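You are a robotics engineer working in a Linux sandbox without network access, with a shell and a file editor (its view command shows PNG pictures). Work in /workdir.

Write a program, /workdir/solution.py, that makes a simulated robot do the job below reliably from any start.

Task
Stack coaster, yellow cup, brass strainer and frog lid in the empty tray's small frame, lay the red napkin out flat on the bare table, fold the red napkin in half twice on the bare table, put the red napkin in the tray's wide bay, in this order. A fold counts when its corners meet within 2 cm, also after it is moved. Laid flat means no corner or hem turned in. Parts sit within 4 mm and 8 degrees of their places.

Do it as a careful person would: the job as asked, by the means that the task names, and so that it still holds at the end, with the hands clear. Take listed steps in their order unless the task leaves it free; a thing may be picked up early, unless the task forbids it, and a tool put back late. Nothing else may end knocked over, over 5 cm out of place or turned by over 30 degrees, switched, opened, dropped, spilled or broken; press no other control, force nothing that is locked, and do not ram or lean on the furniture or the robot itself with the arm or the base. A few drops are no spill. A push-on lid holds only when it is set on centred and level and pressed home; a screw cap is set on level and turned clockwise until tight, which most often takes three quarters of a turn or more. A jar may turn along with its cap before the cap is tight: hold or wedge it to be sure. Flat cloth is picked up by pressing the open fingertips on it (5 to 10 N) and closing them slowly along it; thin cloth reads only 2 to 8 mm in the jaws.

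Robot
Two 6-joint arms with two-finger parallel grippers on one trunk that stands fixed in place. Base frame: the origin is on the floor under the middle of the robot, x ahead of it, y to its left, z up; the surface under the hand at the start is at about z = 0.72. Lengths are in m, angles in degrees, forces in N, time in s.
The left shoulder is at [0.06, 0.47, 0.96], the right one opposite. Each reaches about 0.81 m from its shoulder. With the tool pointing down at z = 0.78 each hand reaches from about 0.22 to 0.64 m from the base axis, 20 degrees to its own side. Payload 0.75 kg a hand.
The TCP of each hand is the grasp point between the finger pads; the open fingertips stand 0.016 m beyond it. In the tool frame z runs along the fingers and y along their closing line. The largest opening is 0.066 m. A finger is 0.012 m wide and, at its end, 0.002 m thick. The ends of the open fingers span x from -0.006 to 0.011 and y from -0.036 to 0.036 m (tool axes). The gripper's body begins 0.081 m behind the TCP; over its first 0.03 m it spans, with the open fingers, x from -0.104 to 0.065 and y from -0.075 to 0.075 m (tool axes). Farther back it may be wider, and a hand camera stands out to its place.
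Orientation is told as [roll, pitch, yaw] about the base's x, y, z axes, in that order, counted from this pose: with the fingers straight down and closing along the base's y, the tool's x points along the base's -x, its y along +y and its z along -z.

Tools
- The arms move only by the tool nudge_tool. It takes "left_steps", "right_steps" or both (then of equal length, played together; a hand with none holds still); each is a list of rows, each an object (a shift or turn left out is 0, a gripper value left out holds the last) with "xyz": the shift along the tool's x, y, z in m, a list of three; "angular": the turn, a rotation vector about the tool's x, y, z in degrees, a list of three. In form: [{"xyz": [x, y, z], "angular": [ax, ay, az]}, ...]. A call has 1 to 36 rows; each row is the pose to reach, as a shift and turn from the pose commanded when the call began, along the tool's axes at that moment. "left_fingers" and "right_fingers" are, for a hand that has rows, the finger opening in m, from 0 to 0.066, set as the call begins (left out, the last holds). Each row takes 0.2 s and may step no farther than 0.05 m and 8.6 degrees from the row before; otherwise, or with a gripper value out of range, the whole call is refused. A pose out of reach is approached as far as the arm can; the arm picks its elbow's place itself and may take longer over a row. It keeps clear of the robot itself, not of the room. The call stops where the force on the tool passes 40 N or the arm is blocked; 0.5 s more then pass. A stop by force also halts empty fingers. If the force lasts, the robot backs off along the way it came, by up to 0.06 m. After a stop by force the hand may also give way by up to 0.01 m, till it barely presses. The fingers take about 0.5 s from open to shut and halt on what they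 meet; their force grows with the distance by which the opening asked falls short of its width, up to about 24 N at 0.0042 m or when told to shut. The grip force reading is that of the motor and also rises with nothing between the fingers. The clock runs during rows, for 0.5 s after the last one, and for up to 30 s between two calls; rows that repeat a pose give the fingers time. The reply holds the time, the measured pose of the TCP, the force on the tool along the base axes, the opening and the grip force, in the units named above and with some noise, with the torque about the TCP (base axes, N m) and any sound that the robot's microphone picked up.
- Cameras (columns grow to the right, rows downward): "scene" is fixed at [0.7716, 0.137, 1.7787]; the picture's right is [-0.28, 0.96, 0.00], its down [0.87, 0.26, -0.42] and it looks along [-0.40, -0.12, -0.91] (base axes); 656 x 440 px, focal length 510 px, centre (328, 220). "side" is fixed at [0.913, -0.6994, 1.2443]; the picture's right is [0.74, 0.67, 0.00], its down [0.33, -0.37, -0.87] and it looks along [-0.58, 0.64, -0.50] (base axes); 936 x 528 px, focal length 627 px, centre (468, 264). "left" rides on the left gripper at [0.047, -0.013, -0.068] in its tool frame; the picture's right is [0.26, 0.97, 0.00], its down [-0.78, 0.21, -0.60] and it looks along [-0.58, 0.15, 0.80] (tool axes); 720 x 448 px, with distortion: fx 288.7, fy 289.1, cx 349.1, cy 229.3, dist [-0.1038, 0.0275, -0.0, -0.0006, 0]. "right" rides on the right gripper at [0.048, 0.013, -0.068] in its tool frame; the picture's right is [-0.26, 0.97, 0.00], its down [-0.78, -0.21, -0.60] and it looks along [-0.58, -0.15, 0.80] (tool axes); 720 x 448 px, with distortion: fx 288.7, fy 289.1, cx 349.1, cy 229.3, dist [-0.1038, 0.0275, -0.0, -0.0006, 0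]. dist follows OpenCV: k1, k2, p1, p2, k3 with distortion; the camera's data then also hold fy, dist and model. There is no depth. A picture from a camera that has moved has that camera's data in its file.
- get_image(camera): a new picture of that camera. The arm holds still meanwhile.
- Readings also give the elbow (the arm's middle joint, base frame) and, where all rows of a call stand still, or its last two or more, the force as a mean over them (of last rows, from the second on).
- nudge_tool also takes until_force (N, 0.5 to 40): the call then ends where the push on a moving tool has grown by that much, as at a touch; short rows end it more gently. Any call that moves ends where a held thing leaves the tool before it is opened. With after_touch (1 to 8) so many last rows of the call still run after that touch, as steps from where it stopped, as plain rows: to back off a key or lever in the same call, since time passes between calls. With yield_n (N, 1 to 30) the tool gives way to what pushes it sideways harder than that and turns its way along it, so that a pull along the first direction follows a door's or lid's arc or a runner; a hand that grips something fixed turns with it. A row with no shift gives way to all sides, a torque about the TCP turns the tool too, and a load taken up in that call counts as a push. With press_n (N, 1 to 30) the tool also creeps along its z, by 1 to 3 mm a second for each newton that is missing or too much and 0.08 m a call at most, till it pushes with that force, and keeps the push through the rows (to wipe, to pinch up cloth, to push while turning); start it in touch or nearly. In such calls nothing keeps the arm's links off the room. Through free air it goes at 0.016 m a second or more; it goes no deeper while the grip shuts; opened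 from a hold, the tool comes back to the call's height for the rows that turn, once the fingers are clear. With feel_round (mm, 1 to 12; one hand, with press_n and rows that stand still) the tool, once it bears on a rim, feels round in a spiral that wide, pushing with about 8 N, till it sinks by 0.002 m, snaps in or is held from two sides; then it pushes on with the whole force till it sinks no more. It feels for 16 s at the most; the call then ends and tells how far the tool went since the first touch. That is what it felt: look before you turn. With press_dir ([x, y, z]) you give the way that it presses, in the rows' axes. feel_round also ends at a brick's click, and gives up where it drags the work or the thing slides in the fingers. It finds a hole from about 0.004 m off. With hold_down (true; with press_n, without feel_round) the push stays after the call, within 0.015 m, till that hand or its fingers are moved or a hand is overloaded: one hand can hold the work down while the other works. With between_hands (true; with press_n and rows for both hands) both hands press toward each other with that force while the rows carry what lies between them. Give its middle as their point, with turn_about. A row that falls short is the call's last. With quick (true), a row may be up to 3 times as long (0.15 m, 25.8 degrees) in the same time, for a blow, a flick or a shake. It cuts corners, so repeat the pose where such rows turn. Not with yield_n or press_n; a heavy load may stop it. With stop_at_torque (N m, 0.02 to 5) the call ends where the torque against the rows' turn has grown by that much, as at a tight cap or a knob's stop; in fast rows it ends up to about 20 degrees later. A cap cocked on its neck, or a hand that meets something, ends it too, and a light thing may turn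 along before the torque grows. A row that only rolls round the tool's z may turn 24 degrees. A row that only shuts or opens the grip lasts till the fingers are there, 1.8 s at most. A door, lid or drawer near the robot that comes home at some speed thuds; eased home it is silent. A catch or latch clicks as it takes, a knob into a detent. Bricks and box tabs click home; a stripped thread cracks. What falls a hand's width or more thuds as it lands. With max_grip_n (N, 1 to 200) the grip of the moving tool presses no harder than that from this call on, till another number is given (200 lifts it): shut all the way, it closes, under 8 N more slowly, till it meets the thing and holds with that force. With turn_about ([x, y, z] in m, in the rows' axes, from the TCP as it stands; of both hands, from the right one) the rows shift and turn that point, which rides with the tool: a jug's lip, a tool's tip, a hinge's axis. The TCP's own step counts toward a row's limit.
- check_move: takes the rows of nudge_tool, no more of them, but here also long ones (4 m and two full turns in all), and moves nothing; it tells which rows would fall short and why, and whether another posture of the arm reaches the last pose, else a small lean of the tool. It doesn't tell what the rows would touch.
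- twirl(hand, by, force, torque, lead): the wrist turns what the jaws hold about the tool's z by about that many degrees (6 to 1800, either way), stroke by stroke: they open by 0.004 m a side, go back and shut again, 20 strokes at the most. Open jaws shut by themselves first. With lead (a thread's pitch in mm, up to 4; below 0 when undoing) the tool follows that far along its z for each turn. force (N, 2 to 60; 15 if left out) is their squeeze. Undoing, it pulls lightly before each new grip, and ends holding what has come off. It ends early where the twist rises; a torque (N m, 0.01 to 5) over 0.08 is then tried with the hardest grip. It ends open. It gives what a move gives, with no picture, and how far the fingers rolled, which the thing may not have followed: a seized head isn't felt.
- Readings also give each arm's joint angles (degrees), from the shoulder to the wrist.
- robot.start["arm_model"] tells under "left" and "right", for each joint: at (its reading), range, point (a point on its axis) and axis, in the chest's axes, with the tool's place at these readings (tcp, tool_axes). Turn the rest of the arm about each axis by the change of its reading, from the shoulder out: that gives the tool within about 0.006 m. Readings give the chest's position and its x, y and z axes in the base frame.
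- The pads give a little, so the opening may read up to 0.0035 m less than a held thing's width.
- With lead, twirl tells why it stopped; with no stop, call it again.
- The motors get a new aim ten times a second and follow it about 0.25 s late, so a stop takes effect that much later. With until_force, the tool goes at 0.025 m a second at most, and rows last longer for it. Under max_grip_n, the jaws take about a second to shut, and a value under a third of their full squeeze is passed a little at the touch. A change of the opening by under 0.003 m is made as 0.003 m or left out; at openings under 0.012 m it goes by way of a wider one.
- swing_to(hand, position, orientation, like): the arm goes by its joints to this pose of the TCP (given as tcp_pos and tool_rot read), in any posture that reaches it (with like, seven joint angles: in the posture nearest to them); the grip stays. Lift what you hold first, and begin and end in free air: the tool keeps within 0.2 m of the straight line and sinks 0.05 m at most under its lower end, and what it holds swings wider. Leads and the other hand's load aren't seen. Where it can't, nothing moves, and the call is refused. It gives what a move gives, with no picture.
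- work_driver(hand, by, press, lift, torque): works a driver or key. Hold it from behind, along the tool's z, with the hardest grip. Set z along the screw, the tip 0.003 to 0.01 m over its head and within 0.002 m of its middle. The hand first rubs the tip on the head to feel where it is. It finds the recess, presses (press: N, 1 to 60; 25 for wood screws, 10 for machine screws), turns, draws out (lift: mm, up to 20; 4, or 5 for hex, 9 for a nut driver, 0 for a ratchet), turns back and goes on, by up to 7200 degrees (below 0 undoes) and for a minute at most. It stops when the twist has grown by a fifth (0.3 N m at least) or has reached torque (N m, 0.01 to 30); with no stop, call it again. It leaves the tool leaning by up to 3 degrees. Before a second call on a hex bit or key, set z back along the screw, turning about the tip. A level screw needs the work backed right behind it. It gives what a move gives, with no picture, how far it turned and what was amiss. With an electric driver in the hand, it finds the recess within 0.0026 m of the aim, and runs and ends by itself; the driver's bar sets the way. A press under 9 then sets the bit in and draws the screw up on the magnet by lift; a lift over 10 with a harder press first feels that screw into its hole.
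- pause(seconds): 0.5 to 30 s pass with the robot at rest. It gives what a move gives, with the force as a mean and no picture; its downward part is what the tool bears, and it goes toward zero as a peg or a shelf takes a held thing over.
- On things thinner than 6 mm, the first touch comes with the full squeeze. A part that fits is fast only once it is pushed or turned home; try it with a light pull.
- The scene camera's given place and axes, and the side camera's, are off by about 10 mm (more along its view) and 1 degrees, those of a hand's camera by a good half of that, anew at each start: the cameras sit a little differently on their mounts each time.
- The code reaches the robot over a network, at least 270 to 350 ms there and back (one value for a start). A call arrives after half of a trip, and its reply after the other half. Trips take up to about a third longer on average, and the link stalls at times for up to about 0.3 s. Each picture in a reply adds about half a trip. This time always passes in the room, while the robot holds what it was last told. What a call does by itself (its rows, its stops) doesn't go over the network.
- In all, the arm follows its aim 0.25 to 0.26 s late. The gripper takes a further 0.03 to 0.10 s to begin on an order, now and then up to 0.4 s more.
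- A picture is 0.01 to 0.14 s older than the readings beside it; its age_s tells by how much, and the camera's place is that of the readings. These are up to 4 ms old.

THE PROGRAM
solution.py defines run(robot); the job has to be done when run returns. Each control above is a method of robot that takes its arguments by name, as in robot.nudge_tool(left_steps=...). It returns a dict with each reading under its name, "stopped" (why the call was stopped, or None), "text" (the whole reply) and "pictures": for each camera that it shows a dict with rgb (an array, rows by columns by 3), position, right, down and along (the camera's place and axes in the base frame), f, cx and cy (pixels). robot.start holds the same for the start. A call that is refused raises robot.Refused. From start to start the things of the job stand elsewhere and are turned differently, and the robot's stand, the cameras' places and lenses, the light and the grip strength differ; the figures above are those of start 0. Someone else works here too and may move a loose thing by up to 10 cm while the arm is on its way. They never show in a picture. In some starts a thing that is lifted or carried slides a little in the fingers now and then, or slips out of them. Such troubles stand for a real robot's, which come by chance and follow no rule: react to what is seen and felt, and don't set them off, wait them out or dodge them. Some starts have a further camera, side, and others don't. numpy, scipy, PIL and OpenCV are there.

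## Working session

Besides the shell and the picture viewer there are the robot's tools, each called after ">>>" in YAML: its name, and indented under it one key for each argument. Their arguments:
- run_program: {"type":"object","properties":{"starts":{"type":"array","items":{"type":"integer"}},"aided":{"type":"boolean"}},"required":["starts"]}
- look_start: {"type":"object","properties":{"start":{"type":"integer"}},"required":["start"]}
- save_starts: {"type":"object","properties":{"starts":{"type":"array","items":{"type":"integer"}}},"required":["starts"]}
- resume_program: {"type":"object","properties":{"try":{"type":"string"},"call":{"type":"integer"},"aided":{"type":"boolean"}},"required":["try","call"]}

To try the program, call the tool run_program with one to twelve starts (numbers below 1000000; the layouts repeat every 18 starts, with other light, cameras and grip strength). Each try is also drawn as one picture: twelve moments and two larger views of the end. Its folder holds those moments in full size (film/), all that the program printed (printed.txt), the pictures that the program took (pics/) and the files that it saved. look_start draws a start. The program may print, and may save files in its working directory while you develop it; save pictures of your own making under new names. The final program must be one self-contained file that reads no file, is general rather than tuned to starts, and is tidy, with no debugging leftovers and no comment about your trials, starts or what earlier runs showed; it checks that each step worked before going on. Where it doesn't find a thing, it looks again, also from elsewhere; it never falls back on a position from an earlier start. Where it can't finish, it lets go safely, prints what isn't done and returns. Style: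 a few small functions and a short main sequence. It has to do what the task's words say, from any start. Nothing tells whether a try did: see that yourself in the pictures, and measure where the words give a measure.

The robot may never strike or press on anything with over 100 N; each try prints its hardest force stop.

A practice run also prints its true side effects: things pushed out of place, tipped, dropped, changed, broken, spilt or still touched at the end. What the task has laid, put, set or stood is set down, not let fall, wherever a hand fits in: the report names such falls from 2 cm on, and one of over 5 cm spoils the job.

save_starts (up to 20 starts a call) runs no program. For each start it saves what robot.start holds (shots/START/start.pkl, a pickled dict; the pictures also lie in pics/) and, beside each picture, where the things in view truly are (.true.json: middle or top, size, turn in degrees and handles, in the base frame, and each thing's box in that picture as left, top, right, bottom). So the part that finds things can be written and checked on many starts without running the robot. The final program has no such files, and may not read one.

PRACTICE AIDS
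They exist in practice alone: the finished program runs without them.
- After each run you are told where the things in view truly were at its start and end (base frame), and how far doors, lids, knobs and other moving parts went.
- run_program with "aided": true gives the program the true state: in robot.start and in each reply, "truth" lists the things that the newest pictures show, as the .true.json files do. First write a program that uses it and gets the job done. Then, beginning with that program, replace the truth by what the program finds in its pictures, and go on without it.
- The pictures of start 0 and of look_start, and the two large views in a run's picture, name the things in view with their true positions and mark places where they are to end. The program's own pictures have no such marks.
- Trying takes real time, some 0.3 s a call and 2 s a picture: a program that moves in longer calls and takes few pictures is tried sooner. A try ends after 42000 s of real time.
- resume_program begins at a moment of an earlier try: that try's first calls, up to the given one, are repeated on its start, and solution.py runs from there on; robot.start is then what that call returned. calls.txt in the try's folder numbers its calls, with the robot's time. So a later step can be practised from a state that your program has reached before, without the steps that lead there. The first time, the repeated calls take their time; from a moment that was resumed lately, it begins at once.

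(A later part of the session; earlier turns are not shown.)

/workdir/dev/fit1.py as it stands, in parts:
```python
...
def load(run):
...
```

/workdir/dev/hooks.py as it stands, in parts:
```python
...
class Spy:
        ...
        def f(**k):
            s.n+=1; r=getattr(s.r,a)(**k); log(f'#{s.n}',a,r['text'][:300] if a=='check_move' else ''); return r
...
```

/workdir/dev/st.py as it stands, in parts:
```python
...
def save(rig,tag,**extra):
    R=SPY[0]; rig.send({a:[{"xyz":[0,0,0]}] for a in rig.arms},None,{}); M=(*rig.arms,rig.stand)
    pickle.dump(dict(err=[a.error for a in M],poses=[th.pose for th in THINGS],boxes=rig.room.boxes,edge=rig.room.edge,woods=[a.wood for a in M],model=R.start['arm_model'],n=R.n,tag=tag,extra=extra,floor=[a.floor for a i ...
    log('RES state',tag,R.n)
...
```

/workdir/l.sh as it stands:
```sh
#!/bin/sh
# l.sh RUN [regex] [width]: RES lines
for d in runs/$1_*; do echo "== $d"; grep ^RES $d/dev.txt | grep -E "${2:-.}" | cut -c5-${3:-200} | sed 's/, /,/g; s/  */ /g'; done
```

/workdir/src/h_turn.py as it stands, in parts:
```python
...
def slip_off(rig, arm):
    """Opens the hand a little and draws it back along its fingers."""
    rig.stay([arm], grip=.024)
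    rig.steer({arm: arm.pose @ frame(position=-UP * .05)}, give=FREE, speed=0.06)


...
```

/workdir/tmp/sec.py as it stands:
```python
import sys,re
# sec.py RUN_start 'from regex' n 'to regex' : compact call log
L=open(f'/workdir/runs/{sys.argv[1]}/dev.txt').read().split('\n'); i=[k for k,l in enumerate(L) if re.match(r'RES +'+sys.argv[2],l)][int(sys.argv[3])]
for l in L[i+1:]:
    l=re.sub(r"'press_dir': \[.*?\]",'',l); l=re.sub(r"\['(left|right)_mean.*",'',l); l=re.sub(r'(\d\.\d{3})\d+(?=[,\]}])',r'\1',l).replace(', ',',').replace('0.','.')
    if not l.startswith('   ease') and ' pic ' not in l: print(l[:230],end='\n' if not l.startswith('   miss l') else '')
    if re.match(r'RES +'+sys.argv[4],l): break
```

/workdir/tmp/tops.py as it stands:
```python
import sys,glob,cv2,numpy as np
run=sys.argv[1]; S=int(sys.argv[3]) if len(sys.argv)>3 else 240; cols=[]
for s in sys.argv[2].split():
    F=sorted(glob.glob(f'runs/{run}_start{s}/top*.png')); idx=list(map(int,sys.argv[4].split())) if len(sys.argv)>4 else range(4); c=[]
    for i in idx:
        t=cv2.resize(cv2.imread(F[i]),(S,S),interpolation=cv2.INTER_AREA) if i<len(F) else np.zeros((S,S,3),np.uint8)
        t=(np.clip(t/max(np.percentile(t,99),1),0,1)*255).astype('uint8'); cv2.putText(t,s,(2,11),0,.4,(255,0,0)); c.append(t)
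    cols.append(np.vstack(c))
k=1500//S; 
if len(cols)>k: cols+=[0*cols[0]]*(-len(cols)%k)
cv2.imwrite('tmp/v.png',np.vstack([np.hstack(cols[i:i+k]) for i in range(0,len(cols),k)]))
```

```bash
cd /workdir; for r in 217 218; do ./l.sh $r 'laid \[|grips|before|  st |pinch \[|drawn|hang|down|F1' 170; done | grep -v '^state' | sed 's/runs\///' | awk '{printf "%s\n", $0}' | grep -v '^  st' | head -200
```

```text
== 217_start186
laid [1,2,3,0] [266,265,271,273] [370,390] [2,8,4,3] (0.93,0.733)
 grips [15 15] [0,248]
 before [-131,135,-134,136]
 st [[-3,2],[2,0]]
 st [[-3,1],[1,-2]]
 st [[-2,0],[1,-3]]
pinch [1.9,1.9] hand [0,4] moved [10,-13,16,-8] now [-121,122,-122,125]
 drawn l [136,10,126]
 drawn r [136,9,127]
 hang T-B [[17,10],[43,6]] y [16,26,-7,-1] x [8,25,-17,26] z [28,29,30,35] [241]
 down [ 0.33 -0.009] [[5,9],[9,12]] [240] ['hd-94 t40>-16','hd-269 t18>46'] [0.0019,0.0018]
F1 True T-B left [5,9,8] right [10,13,7]
== 217_start187
== 217_start188
laid [1,2,3,0] [270,271,264,274] [376,387] [7,4,8,6] (0.94,0.732)
 grips [10 15] [0,246]
 before [-135,135,-130,134]
 st [[-1,0],[2,1]]
 st [[-1,1],[1,0]]
 st [[-1,1],[1,1]]
pinch [2.0,2.0] hand [1,0] moved [16,-12,6,-14] now [-121,122,-124,120]
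 drawn l [137,11,126]
 drawn r [135,11,124]
 hang T-B [[9,13],[43,10]] y [23,36,-9,1] x [0,9,-18,25] z [36,45,31,36] [240]
 down [0.33 0.027] [[1,6],[5,13]] [240] ['hd-91 t36>-14','hd-268 t35>22'] [0.0018,0.002]
F1 True T-B left [1,0,17] right [7,14,7]
== 217_start189
laid [1,2,3,0] [266,253,272,271] [370,381] [6,1,6,5] (0.92,0.734)
 grips [ 5 15] [0,245]
 before [-130,135,-130,142]
 st [[0,0],[1,-1]]
 st [[-1,1],[1,-2]]
 st [[-1,1],[0,-2]]
pinch [2.1,1.7] hand [1,2] moved [15,-14,15,-13] now [-115,121,-118,126]
 drawn l [135,12,123]
 drawn r [137,13,123]
 hang T-B [[5,25],[1,18]] y [10,35,-13,5] x [11,16,8,9] z [22,49,25,31] [243]
 down [ 0.317 -0.078] [[-11,23],[3,23]] [246] ['hd-90 t36>-10','hd90 t15>66'] [0.0019,0.0017]
F1 True T-B left [-11,21,-7] right [6,24,0]
== 217_start190
laid [1,2,3,0] [266,268,269,273] [377,384] [3,8,1,8] (0.94,0.73)
 grips [ 5 15] [0,247]
 before [-132,134,-136,132]
 st [[0,0],[0,0]]
 st [[0,-1],[0,-3]]
 st [[-1,-2],[0,-4]]
pinch [1.8,1.8] hand [-2,3] moved [9,-15,12,-11] now [-120,122,-126,119]
 drawn l [136,10,125]
 drawn r [136,11,125]
 hang T-B [[15,8],[8,6]] y [17,25,-4,2] x [5,20,-20,-12] z [32,35,27,30] [245]
 down [ 0.317 -0.065] [[4,6],[6,8]] [243] ['hd-92 t36>-10','hd89 t16>67'] [0.0018,0.0018]
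F1 True T-B left [5,7,8] right [6,9,2]
== 217_start191
laid [1,2,3,0] [267,263,269,269] [368,387] [13,8,4,5] (0.92,0.738)
 grips [-10 15] [0,245]
 before [-132,135,-130,138]
 st [[-1,0],[2,0]]
 st [[-1,0],[1,-1]]
 st [[-1,0],[0,-1]]
pinch [2.6,1.8] hand [0,1] moved [11,-13,11,-11] now [-120,122,-120,126]
 drawn l [136,10,126]
 drawn r [136,9,126]
 hang T-B [[18,13],[26,21]] y [-1,12,-15,6] x [-1,17,-12,14] z [28,29,37,30] [259]
 down [0.33 0.12] [[3,17],[15,25]] [258] ['hd-91 t38>16','hd89 t40>25'] [0.0022,0.002]
F1 True T-B left [3,17,0] right [15,25,4]
== 217_start192
== 217_start193
laid [1,2,3,0] [267,261,264,278] [373,384] [6,5,1,2] (0.93,0.732)
 grips [ 5 15] [0,244]
 before [-132,134,-127,137]
 st [[0,-1],[2,1]]
 st [[-1,0],[2,-1]]
 st [[-1,0],[2,-1]]
pinch [1.8,1.5] hand [1,2] moved [14,-13,12,-8] now [-119,120,-117,128]
 drawn l [136,10,125]
 drawn r [135,8,127]
 hang T-B [[18,19],[15,21]] y [8,27,-17,4] x [-5,13,3,18] z [27,29,35,25] [249]
 down [0.33 0.12] [[3,22],[28,23]] [246] ['hd-92 t17>-6','hd89 t39>26'] [0.0018,0.0011]
F1 True T-B left [3,22,0] right [25,22,-3]
== 217_start194
laid [1,2,3,0] [266,261,271,270] [365,389] [1,9,1,3] (0.93,0.733)
 grips [15 15] [0,246]
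 before [-129,136,-131,139]
 st [[0,-1],[0,-1]]
 st [[0,-1],[0,-2]]
 st [[0,0],[-1,-2]]
pinch [1.8,1.6] hand [0,2] moved [11,-14,14,-15] now [-118,123,-119,122]
 drawn l [135,11,124]
 drawn r [136,14,122]
 hang T-B [[21,18],[29,5]] y [9,27,-8,-3] x [-8,13,-23,6] z [30,27,35,36] [239]
 down [0.305 0.106] [[13,11],[8,16]] [240] ['hd-90 t15>-74','hd89 t32>32'] [0.0016,0.0016]
F1 True T-B left [13,12,5] right [7,16,0]
== 217_start195
laid [1,2,3,0] [266,265,266,268] [367,386] [5,10,8,5] (0.91,0.732)
 grips [-10 15] [0,243]
 before [-130,135,-131,136]
 st [[0,-1],[2,1]]
 st [[-1,0],[2,1]]
 st [[-1,1],[1,0]]
pinch [1.8,1.8] hand [1,0] moved [10,-13,24,-15] now [-122,120,-107,120]
 drawn l [135,11,124]
 drawn r [135,13,122]
 hang T-B [[14,12],[19,32]] y [-5,7,-29,3] x [4,18,2,21] z [32,34,49,33] [253]
 down [0.328 0.077] [[0,16],[21,32]] [253] ['hd-90 t37>16','hd-269 t39>26'] [0.0015,0.0018]
F1 True T-B left [-6,14,2] right [17,33,7]
== 217_start196
laid [1,2,3,0] [274,266,248,253] [342,391] [7,8,29,6] (0.95,0.749)
 grips [15 15] [0,252]
 before [-136,136,-129,115]
 st [[-1,0],[0,1]]
 st [[-1,0],[0,0]]
 st [[0,0],[0,0]]
pinch [2.0,6.5] hand [0,0] moved [14,-12,11,-19] now [-122,125,-118,96]
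 drawn l [137,10,127]
 drawn r [136,14,121]
 hang T-B [[32,19],[40,33]] y [15,34,-17,16] x [-10,22,-5,35] z [28,32,32,43] [237]
 down [ 0.305 -0.026] [[3,15],[-17,38]] [239] ['hd-93 t29>-22','hd-269 t15>46'] [0.0017,0.0017]
F1 True T-B left [2,15,4] right [-18,38,30]
== 217_start197
== 218_start198
laid [1,2,3,0] [271,270,272,272] [375,392] [9,1,3,5] (0.95,0.731)
 grips [ 5 15] [0,248]
 before [-133,137,-134,138]
 st [[2,-4],[0,-1]]
 st [[2,-4],[0,-1]]
 st [[1,-3],[-1,-1]]
pinch [1.9,1.9] hand [-2,2] moved [11,-56,15,-13] now [-120,82,-121,123]
 drawn r [137,14,123]
 hang T-B [[28,20],[12,15]] y [17,37,-10,5] x [-3,25,1,13] z [29,52,27,28] [243]
 down [0.33 0.027] [[-16,18],[6,15]] [244] ['hd-92 t37>-10','hd90 t38>20'] [0.0019,0.0019]
F1 True T-B left [-16,17,-2] right [6,16,-3]
== 218_start200
laid [1,2,3,0] [267,263,270,268] [372,384] [12,5,1,4] (0.93,0.736)
 grips [15 15] [0,241]
 before [-131,135,-133,137]
 st [[1,-1],[-1,-1]]
 st [[1,-1],[-1,-2]]
 st [[2,0],[-1,-1]]
pinch [2.3,1.9] hand [1,1] moved [13,-14,13,-14] now [-119,120,-122,121]
 drawn l [136,12,123]
 drawn r [136,13,123]
 hang T-B [[28,7],[35,6]] y [6,13,-13,-7] x [-5,23,-29,6] z [33,37,45,52] [236]
 down [0.372 0.05 ] [[3,4],[8,23]] [251] ['hd-90 t18>-52','hd-269 t33>25'] [0.0023,0.0019]
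F1 True T-B left [2,4,7] right [9,23,-2]
== 218_start201
laid [1,2,3,0] [268,253,259,265] [350,389] [1,13,9,3] (0.92,0.733)
 grips [-10 15] [0,243]
 before [-134,133,-134,124]
 st [[0,0],[2,0]]
 st [[0,0],[2,-2]]
 st [[0,0],[2,-2]]
pinch [8.3,2.5] hand [0,2] moved [15,-16,17,-10] now [-119,117,-120,112]
 drawn l [136,12,124]
 drawn r [136,11,125]
 grips [ 0 15] [0,240]
 before [-118,127,-100,114]
 st [[-1,0],[1,1]]
 st [[-1,0],[1,0]]
 st [[-1,0],[1,-1]]
pinch [2.2,2.9] hand [0,1] moved [14,-18,6,-1] now [-104,108,-96,112]
 drawn l [131,14,116]
 drawn r [125,-1,126]
 hang T-B [[16,39],[42,43]] y [-8,31,-32,11] x [2,18,-27,15] z [46,44,70,50] [244]
 down [0.324 0.08 ] [[5,34],[26,46]] [247] ['hd-91 t36>-0','hd90 t39>26'] [0.0022,0.0025]
F1 False T-B left [1,36,-5] right [27,46,8]
== 218_start203
laid [1,2,3,0] [263,264,270,274] [370,387] [1,1,3,4] (0.95,0.733)
 grips [15 15] [0,247]
 before [-130,132,-135,135]
 st [[2,1],[1,-1]]
 st [[3,1],[0,-2]]
 st [[3,2],[0,-3]]
pinch [2.0,1.7] hand [1,3] moved [10,-13,15,-14] now [-121,118,-123,118]
 drawn l [135,12,122]
 drawn r [137,15,121]
 hang T-B [[19,16],[25,6]] y [10,26,-10,-4] x [-7,12,-8,17] z [29,30,29,31] [243]
 down [0.33 0.052] [[10,9],[7,9]] [241] ['hd-91 t16>-63','hd90 t39>23'] [0.002,0.0017]
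F1 True T-B left [10,8,6] right [7,9,-1]
== 218_start204
laid [1,2,3,0] [266,264,270,267] [363,390] [1,1,19,3] (0.95,0.739)
 grips [15 15] [0,247]
 before [-130,135,-133,135]
 st [[0,-1],[-1,1]]
 st [[0,1],[-1,0]]
 st [[0,0],[-2,-1]]
pinch [1.8,4.8] hand [0,1] moved [10,-27,16,-10] now [-120,108,-119,124]
 drawn l [135,24,111]
 drawn r [137,9,128]
 grips [ 5 15] [0,245]
 before [-114,130,-127,134]
 st [[3,-3],[0,0]]
 st [[3,-2],[-1,0]]
 st [[1,1],[-1,-1]]
pinch [2.1,4.2] hand [1,-1] moved [12,8,12,-12] now [-103,137,-115,122]
 drawn l [130,-8,138]
 drawn r [135,7,127]
 grips [10 15] [0,251]
 before [-121,132,-125,133]
 st [[-3,0],[0,0]]
```

```bash
cd /workdir; ./l.sh 218 'laid \[|grips|before|pinch \[|drawn|hang|down|F1' 170 | tail -62; cat tmp/ev.py
```

```text
 drawn l [130,-8,138]
 drawn r [135,7,127]
 grips [10 15] [0,251]
 before [-121,132,-125,133]
pinch [1.8,2.4] hand [-1,2] moved [15,1,19,-14] now [-106,134,-108,118]
 drawn l [133,-2,135]
 drawn r [134,14,120]
 hang T-B [[19,-4],[24,6]] y [18,14,-12,-6] x [2,21,-4,20] z [42,16,41,39] [241]
 down [ 0.33 -0.005] [[32,-6],[16,6]] [239] ['hd-93 t39>-12','hd-269 t28>21'] [0.0018,0.0021]
F1 True T-B left [32,-4,-5] right [15,6,15]
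== runs/218_start205
== runs/218_start207
== runs/218_start209
laid [1,2,3,0] [271,265,268,272] [374,386] [4,7,4,6] (0.93,0.733)
 grips [-15 20] [0,243]
 before [-134,137,-130,137]
pinch [2.4,3.1] hand [0,2] moved [14,-14,11,-15] now [-120,122,-121,120]
 drawn l [137,13,124]
 drawn r [136,14,122]
 hang T-B [[28,9],[53,9]] y [-1,8,-13,-4] x [-12,16,-38,15] z [30,30,37,32] [252]
 down [0.33 0.12] [[5,9],[7,16]] [253] ['hd-90 t38>24','hd90 t41>30'] [0.002,0.0017]
F1 True T-B left [1,8,6] right [5,15,3]
== runs/218_start210
laid [1,2,3,0] [274,258,269,272] [375,384] [6,13,4,1] (0.92,0.733)
 grips [ 5 30] [0,245]
 before [-135,138,-128,141]
pinch [2.0,1.7] hand [-1,2] moved [14,-17,14,-13] now [-120,122,-117,125]
 drawn l [137,12,125]
 drawn r [136,12,123]
 hang T-B [[1,5],[22,3]] y [12,17,-12,-9] x [-6,-5,-3,19] z [28,30,31,38] [243]
 down [0.372 0.12 ] [[6,9],[8,10]] [245] ['hd-91 t17>-11','hd-270 t30>68'] [0.002,0.0017]
F1 True T-B left [5,9,0] right [7,10,7]
== runs/218_start212
laid [0,1,2,3] [263,254,271,272] [373,376] [23,1,1,2] (0.92,0.743)
 grips [15 15] [0,246]
 before [-126,136,-134,138]
pinch [1.5,1.7] hand [2,1] moved [12,-15,33,-15] now [-116,119,-102,121]
 drawn l [135,16,119]
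 drawn r [137,13,124]
 hang T-B [[63,-39],[4,-39]] y [35,-4,8,-31] x [-40,23,0,4] z [64,28,31,48] [241]
 down [0.33 0.077] [[56,-44],[-10,-43]] [241] ['hd-89 t17>-66','hd90 t39>25'] [0.0015,0.0017]
F1 False T-B left [61,-39,1] right [-8,-45,0]
== runs/218_start214
laid [1,2,3,0] [270,266,274,270] [375,389] [9,8,1,4] (0.95,0.73)
 grips [15 15] [0,248]
 before [-135,135,-135,139]
pinch [1.7,1.7] hand [-1,2] moved [11,-15,16,-13] now [-122,122,-121,124]
 drawn l [137,11,125]
 drawn r [137,12,125]
 hang T-B [[43,8],[7,6]] y [23,31,-2,4] x [-3,40,-6,1] z [31,36,25,28] [236]
 down [ 0.305 -0.023] [[5,12],[11,13]] [237] ['hd-95 t29>-21','hd-269 t16>50'] [0.0017,0.0017]
F1 True T-B left [4,11,2] right [10,14,0]
== runs/218_start215
laid [1,2,3,0] [267,269,269,270] [371,389] [6,1,1,6] (0.95,0.731)
 grips [15 15] [0,244]
 before [-131,135,-129,139]
pinch [2.6,2.1] hand [1,1] moved [14,-11,10,-14] now [-118,124,-121,124]
 drawn l [136,10,126]
 drawn r [136,13,123]
 hang T-B [[31,31],[3,43]] y [21,52,-20,23] x [-11,20,-6,-3] z [37,63,37,27] [236]
 down [0.33 0.026] [[-18,28],[13,38]] [239] ['hd-90 t17>-55','hd-268 t36>21'] [0.0021,0.0021]
F1 True T-B left [-19,27,3] right [16,35,-2]
import sys,glob,re
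from PIL import Image,ImageDraw
import numpy as np
# ev.py RUN 'starts' 'event' 'which occurrences' camera offset cols box gamma: the picture of a camera next to log events
run,starts,ev,which,cam=sys.argv[1:6]; off=int(sys.argv[6]); cols=int(sys.argv[7]); box=eval(sys.argv[8]) if len(sys.argv)>8 else None; g=float(sys.argv[9]) if len(sys.argv)>9 else .75
ims=[]
for s in starts.split():
    d=f'runs/{run}_start{s}'; L=open(d+'/dev.txt').read().split('\n'); F=sorted([f for f in glob.glob(d+'/pics/*.png') if '/000_' not in f],key=lambda f:int(f.split('/')[-1].split('_')[0]))
    pl=[i for i,l in enumerate(L) if re.match(r'#\d+ pic',l)]; F=F[-len(pl):]; C=[(i,f) for i,f in zip(pl,F) if re.search(cam,f.split('/')[-1])]
    E=[i for i,l in enumerate(L) if re.match(r'RES +'+ev,l)]
    for w in map(int,which.split()):
        if w>=len(E) or -w>len(E): ims.append(None); continue
        k=sum(i<E[w] for i,_ in C)-1+off; ims.append((s,C[k][1]) if 0<=k<len(C) else None)
f0=[x for x in ims if x][0][1]; b=box or (0,0,*Image.open(f0).size); w=1500//cols; h=w*(b[3]-b[1])//(b[2]-b[0]); W=Image.new('RGB',(w*cols,h*((len(ims)+cols-1)//cols)))
for i,x in enumerate(ims):
    if not x: continue
    m=Image.fromarray(((np.asarray(Image.open(x[1]).convert('RGB').crop(box).resize((w,h),Image.LANCZOS))/255.)**g*255).astype('uint8')); ImageDraw.Draw(m).text((3,3),x[0]+':'+x[1].split('/')[-1][:-4],fill=(0,255,0)); W.paste(m,(i%cols*w,i//cols*h))
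W.save('tmp/v.png')
```

```bash
cd /workdir; python3 tmp/tops.py 218 '198 200 201 203 204 209 210 214 215' 210 '0 1 2 3'
```

```text
(no output)
```

View /workdir/tmp/v.png

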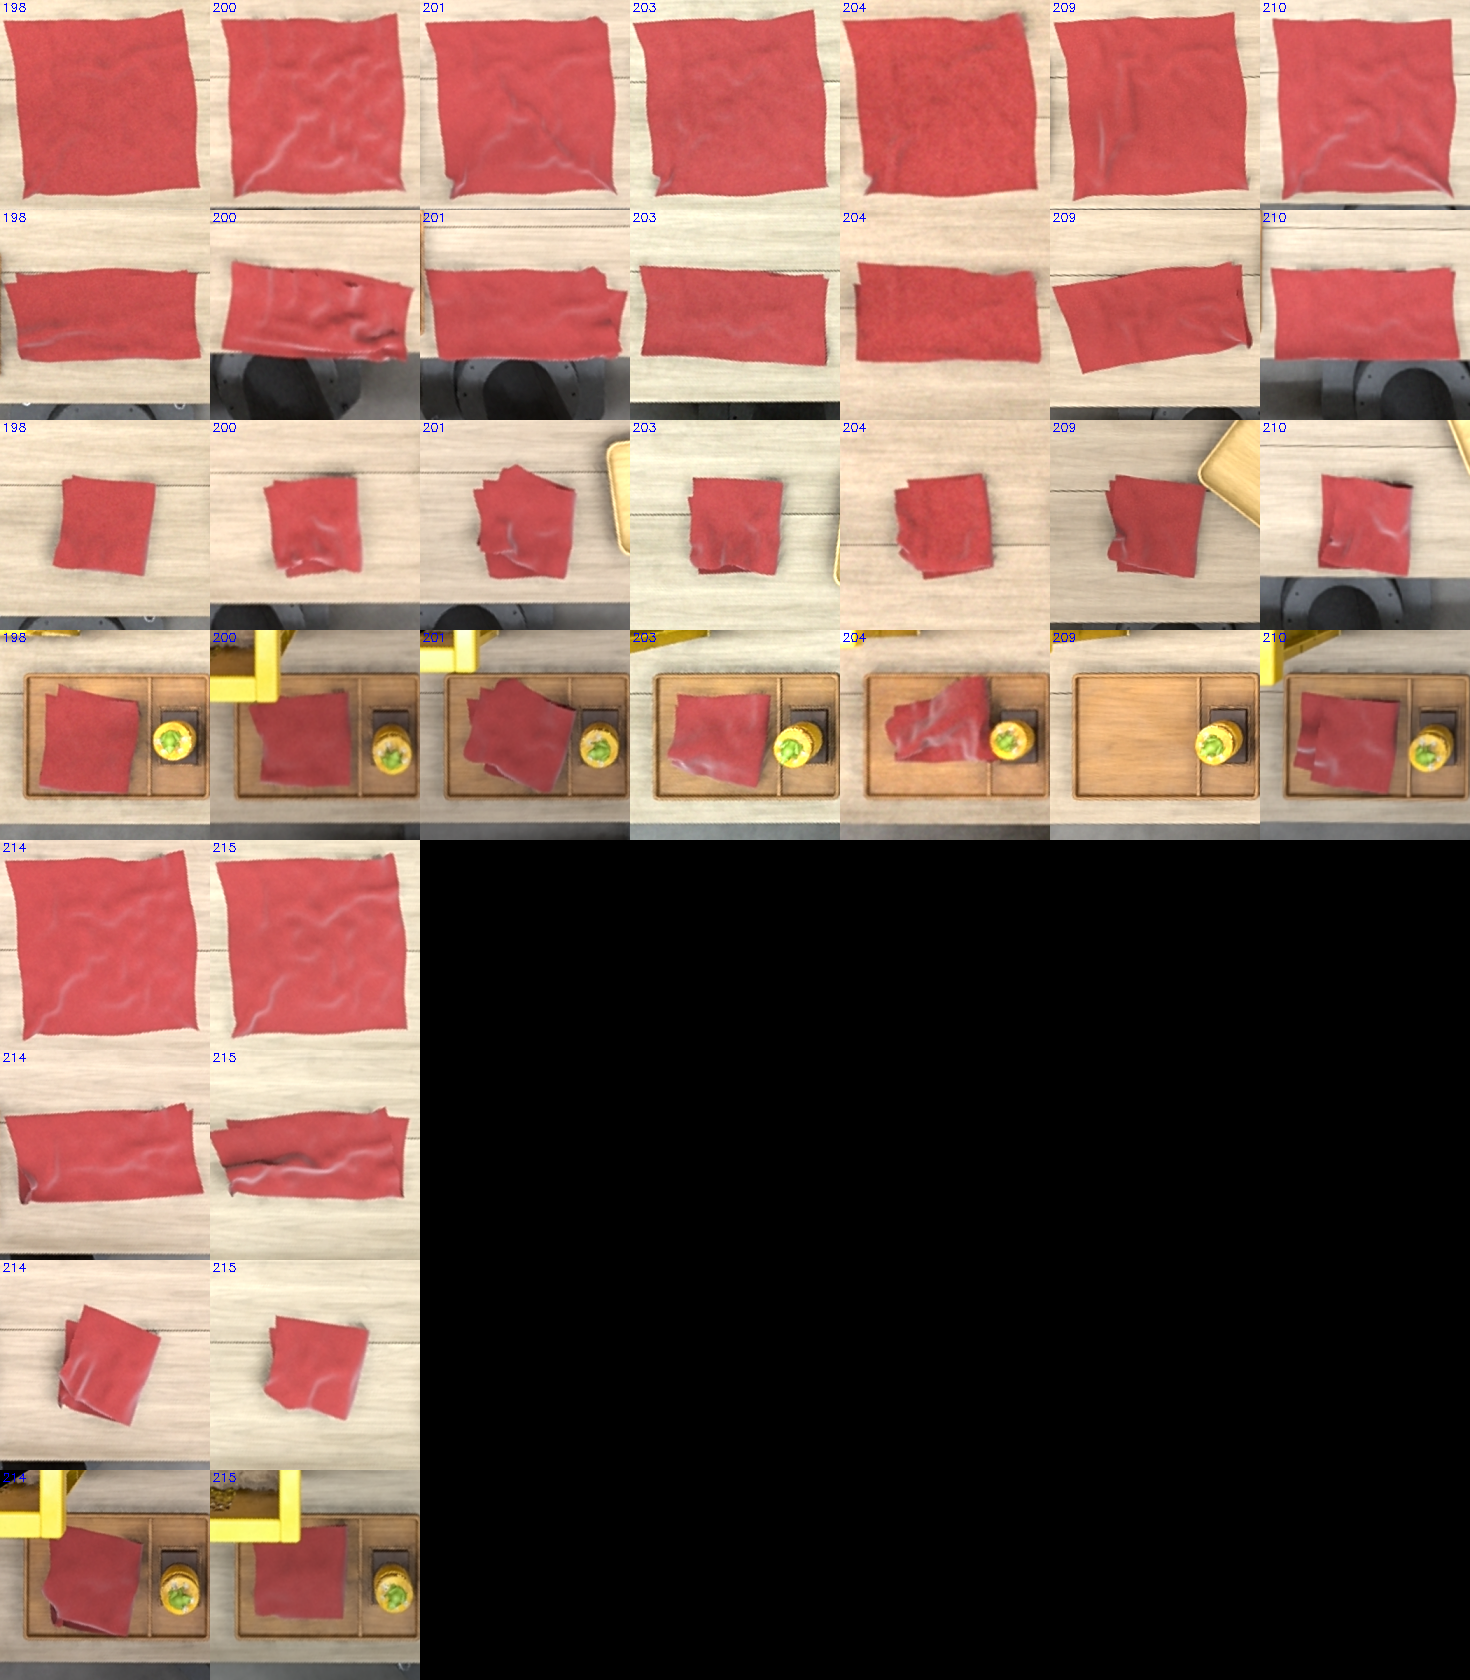

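```bash
cd /workdir; for r in 217 218; do ./l.sh $r 'land|tilts' 100 | tr '\n' ' ' | sed 's/== /\n/g; s/  land//g'; done; echo; python3 tmp/sec.py 218_start215 'pinch' 0 'F1' | cut -c1-230 | head -40; python3 tmp/ev.py 218 '198 215 200' 'hang' '0' 'side|scene' 0 3; cp tmp/v.png tmp/v1.png; python3 tmp/ev.py 218 '198 215 200' 'hang' '0' 'left' 0 3;  cp tmp/v.png tmp/v2.png; python3 tmp/ev.py 218 '198 215 200' 'pinch' '0' 'side|scene' 0 3; python3 -c "
from PIL import Image
a=[Image.open('tmp/'+n) for n in ('v.png','v1.png','v2.png')]
W=Image.new('RGB',(1500,sum(i.height for i in a))); y=0
for i in a: W.paste(i,(0,y)); y+=i.height
W.save('tmp/v.png')"
```

```text
runs/217_start186 l [-3,1,1] 0.3 r [2,0,2] 0.5  tilts [0.1,0.3,0.1,-0.0] [-1.5,0.5,0.4,0.4] 
runs/217_start187 
runs/217_start188 l [-1,0,2] 0.1 r [2,1,3] 0.1  tilts [0.5,0.1,0.1,0.1] [-0.3,0.1,0.1,0.1] 
runs/217_start189 l [1,0,2] 0.0 r [1,-2,2] -0.1 r [1,3,2] 0.4 r [1,-1,3] 0.2  tilts [0.0,0.0,0.2,0.2] [0.3,0.2,0.3,0.3] 
runs/217_start190 l [0,0,1] 0.1 r [0,0,2] 0.2  tilts [0.4,-0.0,-0.0,-0.0] [0.0,0.2,-0.0,-0.0] 
runs/217_start191 l [-2,2,1] 0.2 l [-1,-1,1] 0.3 r [2,0,2] -0.2  tilts [0.2,0.3,0.3,0.3] [-0.6,-0.2,-0.1,-0.0] 
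runs/217_start192 
runs/217_start193 l [-2,2,2] 0.3 l [0,-1,2] 0.0 r [2,1,3] 0.3  tilts [0.1,0.0,0.1,0.1] [-1.2,0.3,0.1,0.1] 
runs/217_start194 l [-1,2,2] 0.2 l [1,-1,2] 0.1 r [0,-1,1] -0.0  tilts [0.2,0.1,0.1,0.4] [-0.3,-0.0,-0.0,-0.0] 
runs/217_start195 l [1,-2,4] -0.2 l [-4,3,3] 0.1 l [0,-1,4] 0.1 r [2,1,2] 0.2  tilts [0.5,0.1,0.2,0.4] [0.4,0.2,-0.0,0.2] 
runs/217_start196 l [-1,0,1] -0.0 r [0,1,3] -0.1  tilts [0.5,-0.0,-0.0,-0.0] [-0.2,-0.1,-0.2,-0.2] 
runs/217_start197 
runs/218_start198 l [-2,2,0] 0.3 l [2,-3,0] 0.1 l [-2,2,0] 0.2 l [2,-4,0] 0.1 r [0,-1,3] 0.1  tilts [-0.0,0.1,0.1,0.4] [-0.2,0.1,0.1,-0.0] 
runs/218_start200 l [1,-1,2] -0.2 r [-1,-1,3] -0.2  tilts [0.6,-0.1,-0.2,0.0] [-0.6,-0.2,-0.4,-0.4] 
runs/218_start201 l [0,0,2] -0.1 r [2,0,2] 0.1  tilts [0.1,-0.2,-0.3,-0.4] [-0.6,0.1,0.1,0.2] l [-1,2,1] -0.1 l [-1,0,2] -0.0 r [1,1,2] 0.0  tilts [0.1,-0.0,0.1,-0.0] [0.2,0.0,-0.1,-0.2] 
runs/218_start203 l [2,1,2] 0.0 r [2,-2,3] -0.2 r [0,2,3] 0.1 r [1,-1,3] 0.1  tilts [-0.0,0.0,-0.1,-0.1] [-1.0,0.1,0.1,-0.1] 
runs/218_start204 l [1,-1,1] 0.2 r [-1,1,3] 0.1  tilts [0.0,0.2,0.4,0.4] [-1.0,0.1,-0.2,-0.6] l [-1,2,1] -0.0 l [3,-3,0] -0.3 l [-3,4,1] -0.0 l [3,-3,1] -0.2 r [0,0,3] -0.1  tilts [-0.0,-0.2,-0.2,0.3] [0.2,-0.1,-0.0,-0.3] l [-2,0,2] 0.2 r [0,0,3] 0.2  tilts [-0.2,0.3,0.2,0.4] [-0.1,0.2,0.2,0.2] 
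runs/218_start205 
runs/218_start207 
runs/218_start209 l [1,-1,2] -0.1 r [0,0,2] 0.1  tilts [0.3,-0.1,-0.0,-0.0] [-0.9,0.1,-0.0,-0.1] 
runs/218_start210 l [1,-1,1] -0.1 r [1,1,4] -0.1  tilts [0.2,-0.1,-0.1,-0.2] [-0.1,-0.1,-0.4,-0.5] 
runs/218_start212 r [0,0,2] 0.2 l [-2,3,1] 0.1 l [0,-2,1] 0.3 l [1,0,0] -0.2  tilts [0.4,-0.2,-0.2,-0.2] [-0.7,0.2,0.1,0.1] 
runs/218_start214 l [-1,2,1] 0.1 l [-1,-2,1] 0.2 l [1,2,0] 0.2 l [1,-1,0] 0.2 r [0,-1,2] 0.1  tilts [0.6,0.3,0.2,0.5] [-0.4,0.1,-0.2,-0.2] 
runs/218_start215 l [0,1,2] 0.2 r [3,2,3] 0.2 r [-2,-1,5] 0.3  tilts [0.1,0.1,0.2,-0.1] [-0.4,0.3,0.1,-0.0] 
RES  drawn l [136,10,126]
RES  drawn r [136,13,123]
#220 t=405.5 rt=589 4 {} l:[.389,.135,.760][-2.3,-12.2,-88.7] F[6.6,-1.6,-6.3] w.0021 r:[.398,-.103,.762][2.4,-14.0,9.1] F[5.3,1.0,-5.1] w.0021  
   miss l [-13.9  -3.4  -7.8]   miss r [-13.6   4.1  -8.3]
#221 t=421.7 rt=639 8 {} l:[.403,.137,.880][-1.2,-13.4,-87.5] F[.1,-6.1,-5.6] w.0021 r:[.409,-.105,.887][1.2,-15.1,89.4] F[.6,6.8,-4.2] w.0021  
   miss l [-1.4 -2.  -1.7]   miss r [-.9  3.3  2.1]
#222 t=424.8 rt=649 11 {} l:[.537,.151,.885][8.6,-12.7,-92.8] F[-11.2,2.4,-.7] w.0021 r:[.533,-.090,.888][-8.5,-15.4,9.3] F[-9.8,-2.7,-.6] w.0021  
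   miss l [-3.5 -3.5 -.5]   miss r [-4.   1.  -2.9]
RES  hang T-B [[31,31],[3,43]] y [21,52,-20,23] x [-11,20,-6,-3] z [37,63,37,27] [236]
#225 t=432.3 rt=680 26 {} l:[.334,.153,.762][9.3,-12.0,-93.0] F[1.7,-1.6,2.6] w.0021 r:[.328,-.094,.762][-35.3,-11.0,95.2] F[1.9,9.8,1.8] w.0021  
   miss l [ 8.9 -1.7  4.8]   miss r [7.5 .1 4.9]
RES  down [.33  .026] [[-18,28],[13,38]] [239] ['hd-90 t17>-55','hd-268 t36>21'] [.002,.002]
#227 t=434.0 rt=685 1 {'left_fingers': .025,'right_fingers': .025} l:[.338,.165,.758][8.2,-11.3,-91.3] F[.9,-.9,2.5] w.025 r:[.336,-.110,.757][-35.5,-9.5,93.2] F[.2,-1.0,2.8] w.025  
#228 t=435.8 rt=689 4 {} l:[.327,.167,.787][8.2,-1.9,-91.2] F[5.0,-6.0,-4.8] w.025 r:[.325,-.110,.786][-35.3,-9.8,93.1] F[2.6,5.4,-6.5] w.025  
   miss l [-.3  1.7 -.4]   miss r [ 1.3  .7 -.2]
#229 t=437.1 rt=690 2 {} l:[.326,.168,.836][8.4,-1.7,-9.9] F[.5,.6,-5.6] w.025 r:[.323,-.110,.835][-35.4,-9.9,93.0] F[.0,.2,-6.1] w.025  
   miss l [-.9  .7 -.9]   miss r [-1.1  .2 -.8]
#230 t=44.8 rt=692 14 {'left_fingers': .066,'right_fingers': .066} l:[.164,.226,.986][1.7,1.3,-69.4] F[.8,-.8,-5.0] w.0655 r:[.155,-.219,.989][.9,-.2,67.1] F[1.9,5.5,.4] w.0655  
   miss l [ .1  .6 -1. ]   miss r [ .9 -.9  2.8]
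RES  overview .0335 [135,301] 2 .83 [94,257,115,299] (.48,.757)
RES F1 True T-B left [-19,27,3] right [16,35,-2]
```

View /workdir/tmp/v.png

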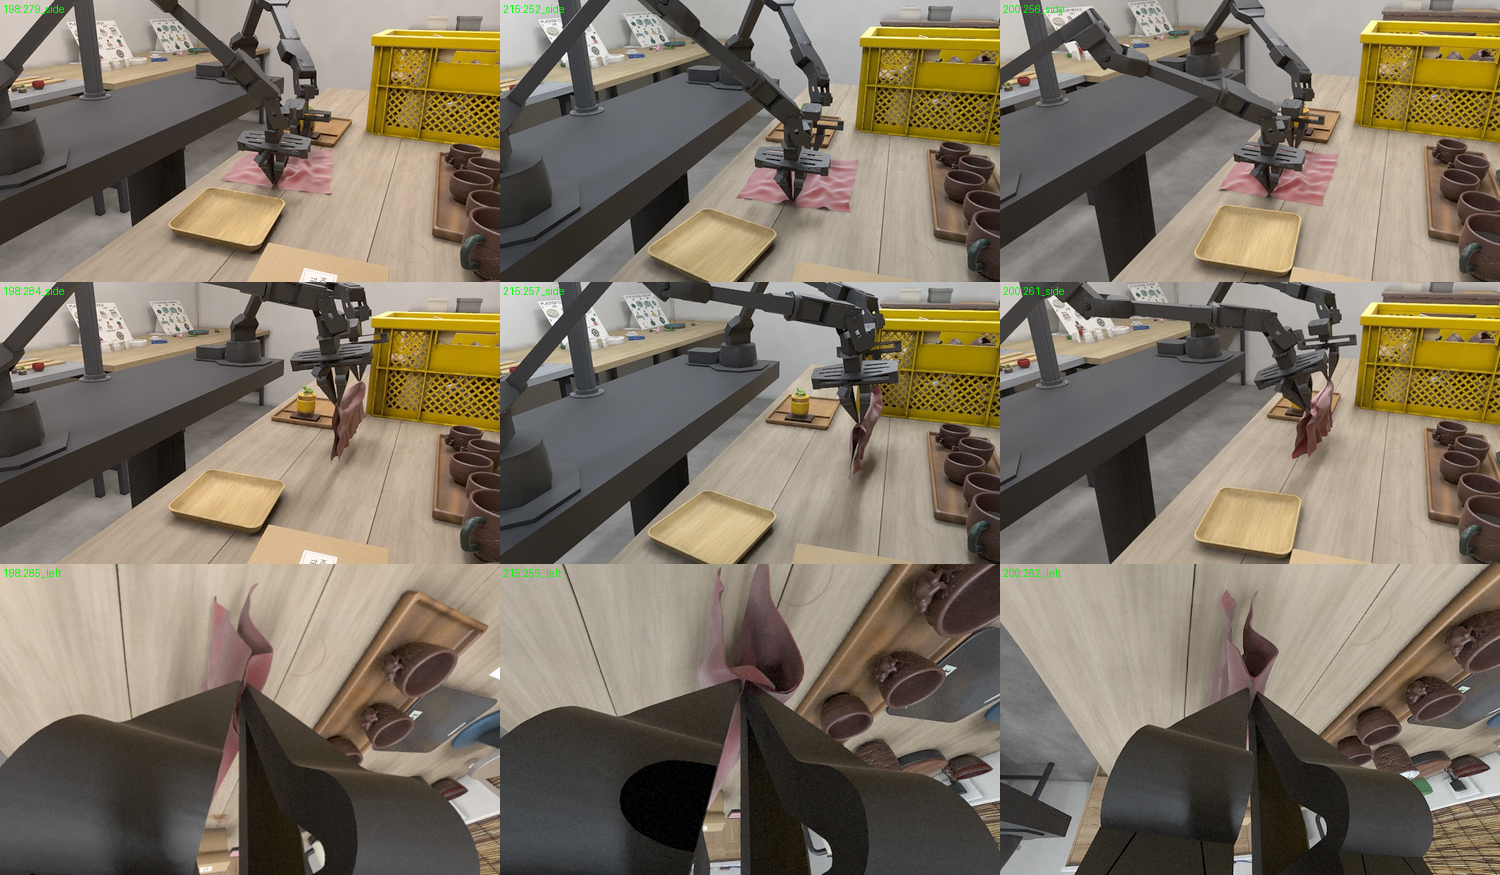

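```bash
cd /workdir; cat > tmp/wr.py <<'EOF'
import sys,glob,re,json,cv2,numpy as np
# wr.py 'run_start ...' event : side picture before an event, rectified on the table
T=[]
for r in sys.argv[1].split():
    d='runs/'+r.replace('_','_start'); L=open(d+'/dev.txt').read().split('\n'); F=sorted([f for f in glob.glob(d+'/pics/*.png') if '/000_' not in f],key=lambda f:int(f.split('/')[-1].split('_')[0]))
    pl=[i for i,l in enumerate(L) if re.match(r'#\d+ pic',l)]; F=F[-len(pl):]; E=[i for i,l in enumerate(L) if re.match(r'RES +'+sys.argv[2],l)]
    C=[f for i,f in zip(pl,F) if E and 'side' in f and i<E[0]]
    if not C: continue
    j=json.load(open(glob.glob(d+'/pics/*side.json')[0])); im=cv2.imread(C[-1]); R=np.array([j['right'],j['down'],j['along']])
    def rect(m,h,n):
        x,y=np.meshgrid(np.linspace(h,-h,n),np.linspace(h,-h,n),indexing='ij'); p=(np.dstack([x+m[0],y+m[1],0*x+.723])-j['position'])@R.T
        return cv2.remap(im,(p[...,0]/p[...,2]*j['f']+j['cx']).astype('f4'),(p[...,1]/p[...,2]*j['f']+j['cy']).astype('f4'),cv2.INTER_CUBIC),x+m[0],y+m[1]
    a,x,y=rect((.45,0),.25,200); a=a.astype(float); k=(a[...,2]>1.3*a[...,1])&(a[...,0]>.9*a[...,1])&(a[...,2]>100)
    a=rect((x[k].mean(),y[k].mean()),.17,370)[0]; a=np.clip((a[...,1].astype(float)-60)*2.2,0,255).astype('u1'); cv2.putText(a,r,(2,14),0,.5,0); T.append(a)
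while len(T)%4: T.append(T[0]*0)
cv2.imwrite('tmp/v.png',np.vstack([np.hstack(T[i:i+4]) for i in range(0,len(T),4)]))
EOF
python3 tmp/wr.py '218_198 218_200 218_201 218_203 218_204 218_209 218_210 218_214 218_215 217_186 217_188 217_190 217_191 217_194 217_195 217_196' before
```

```text
(no output)
```

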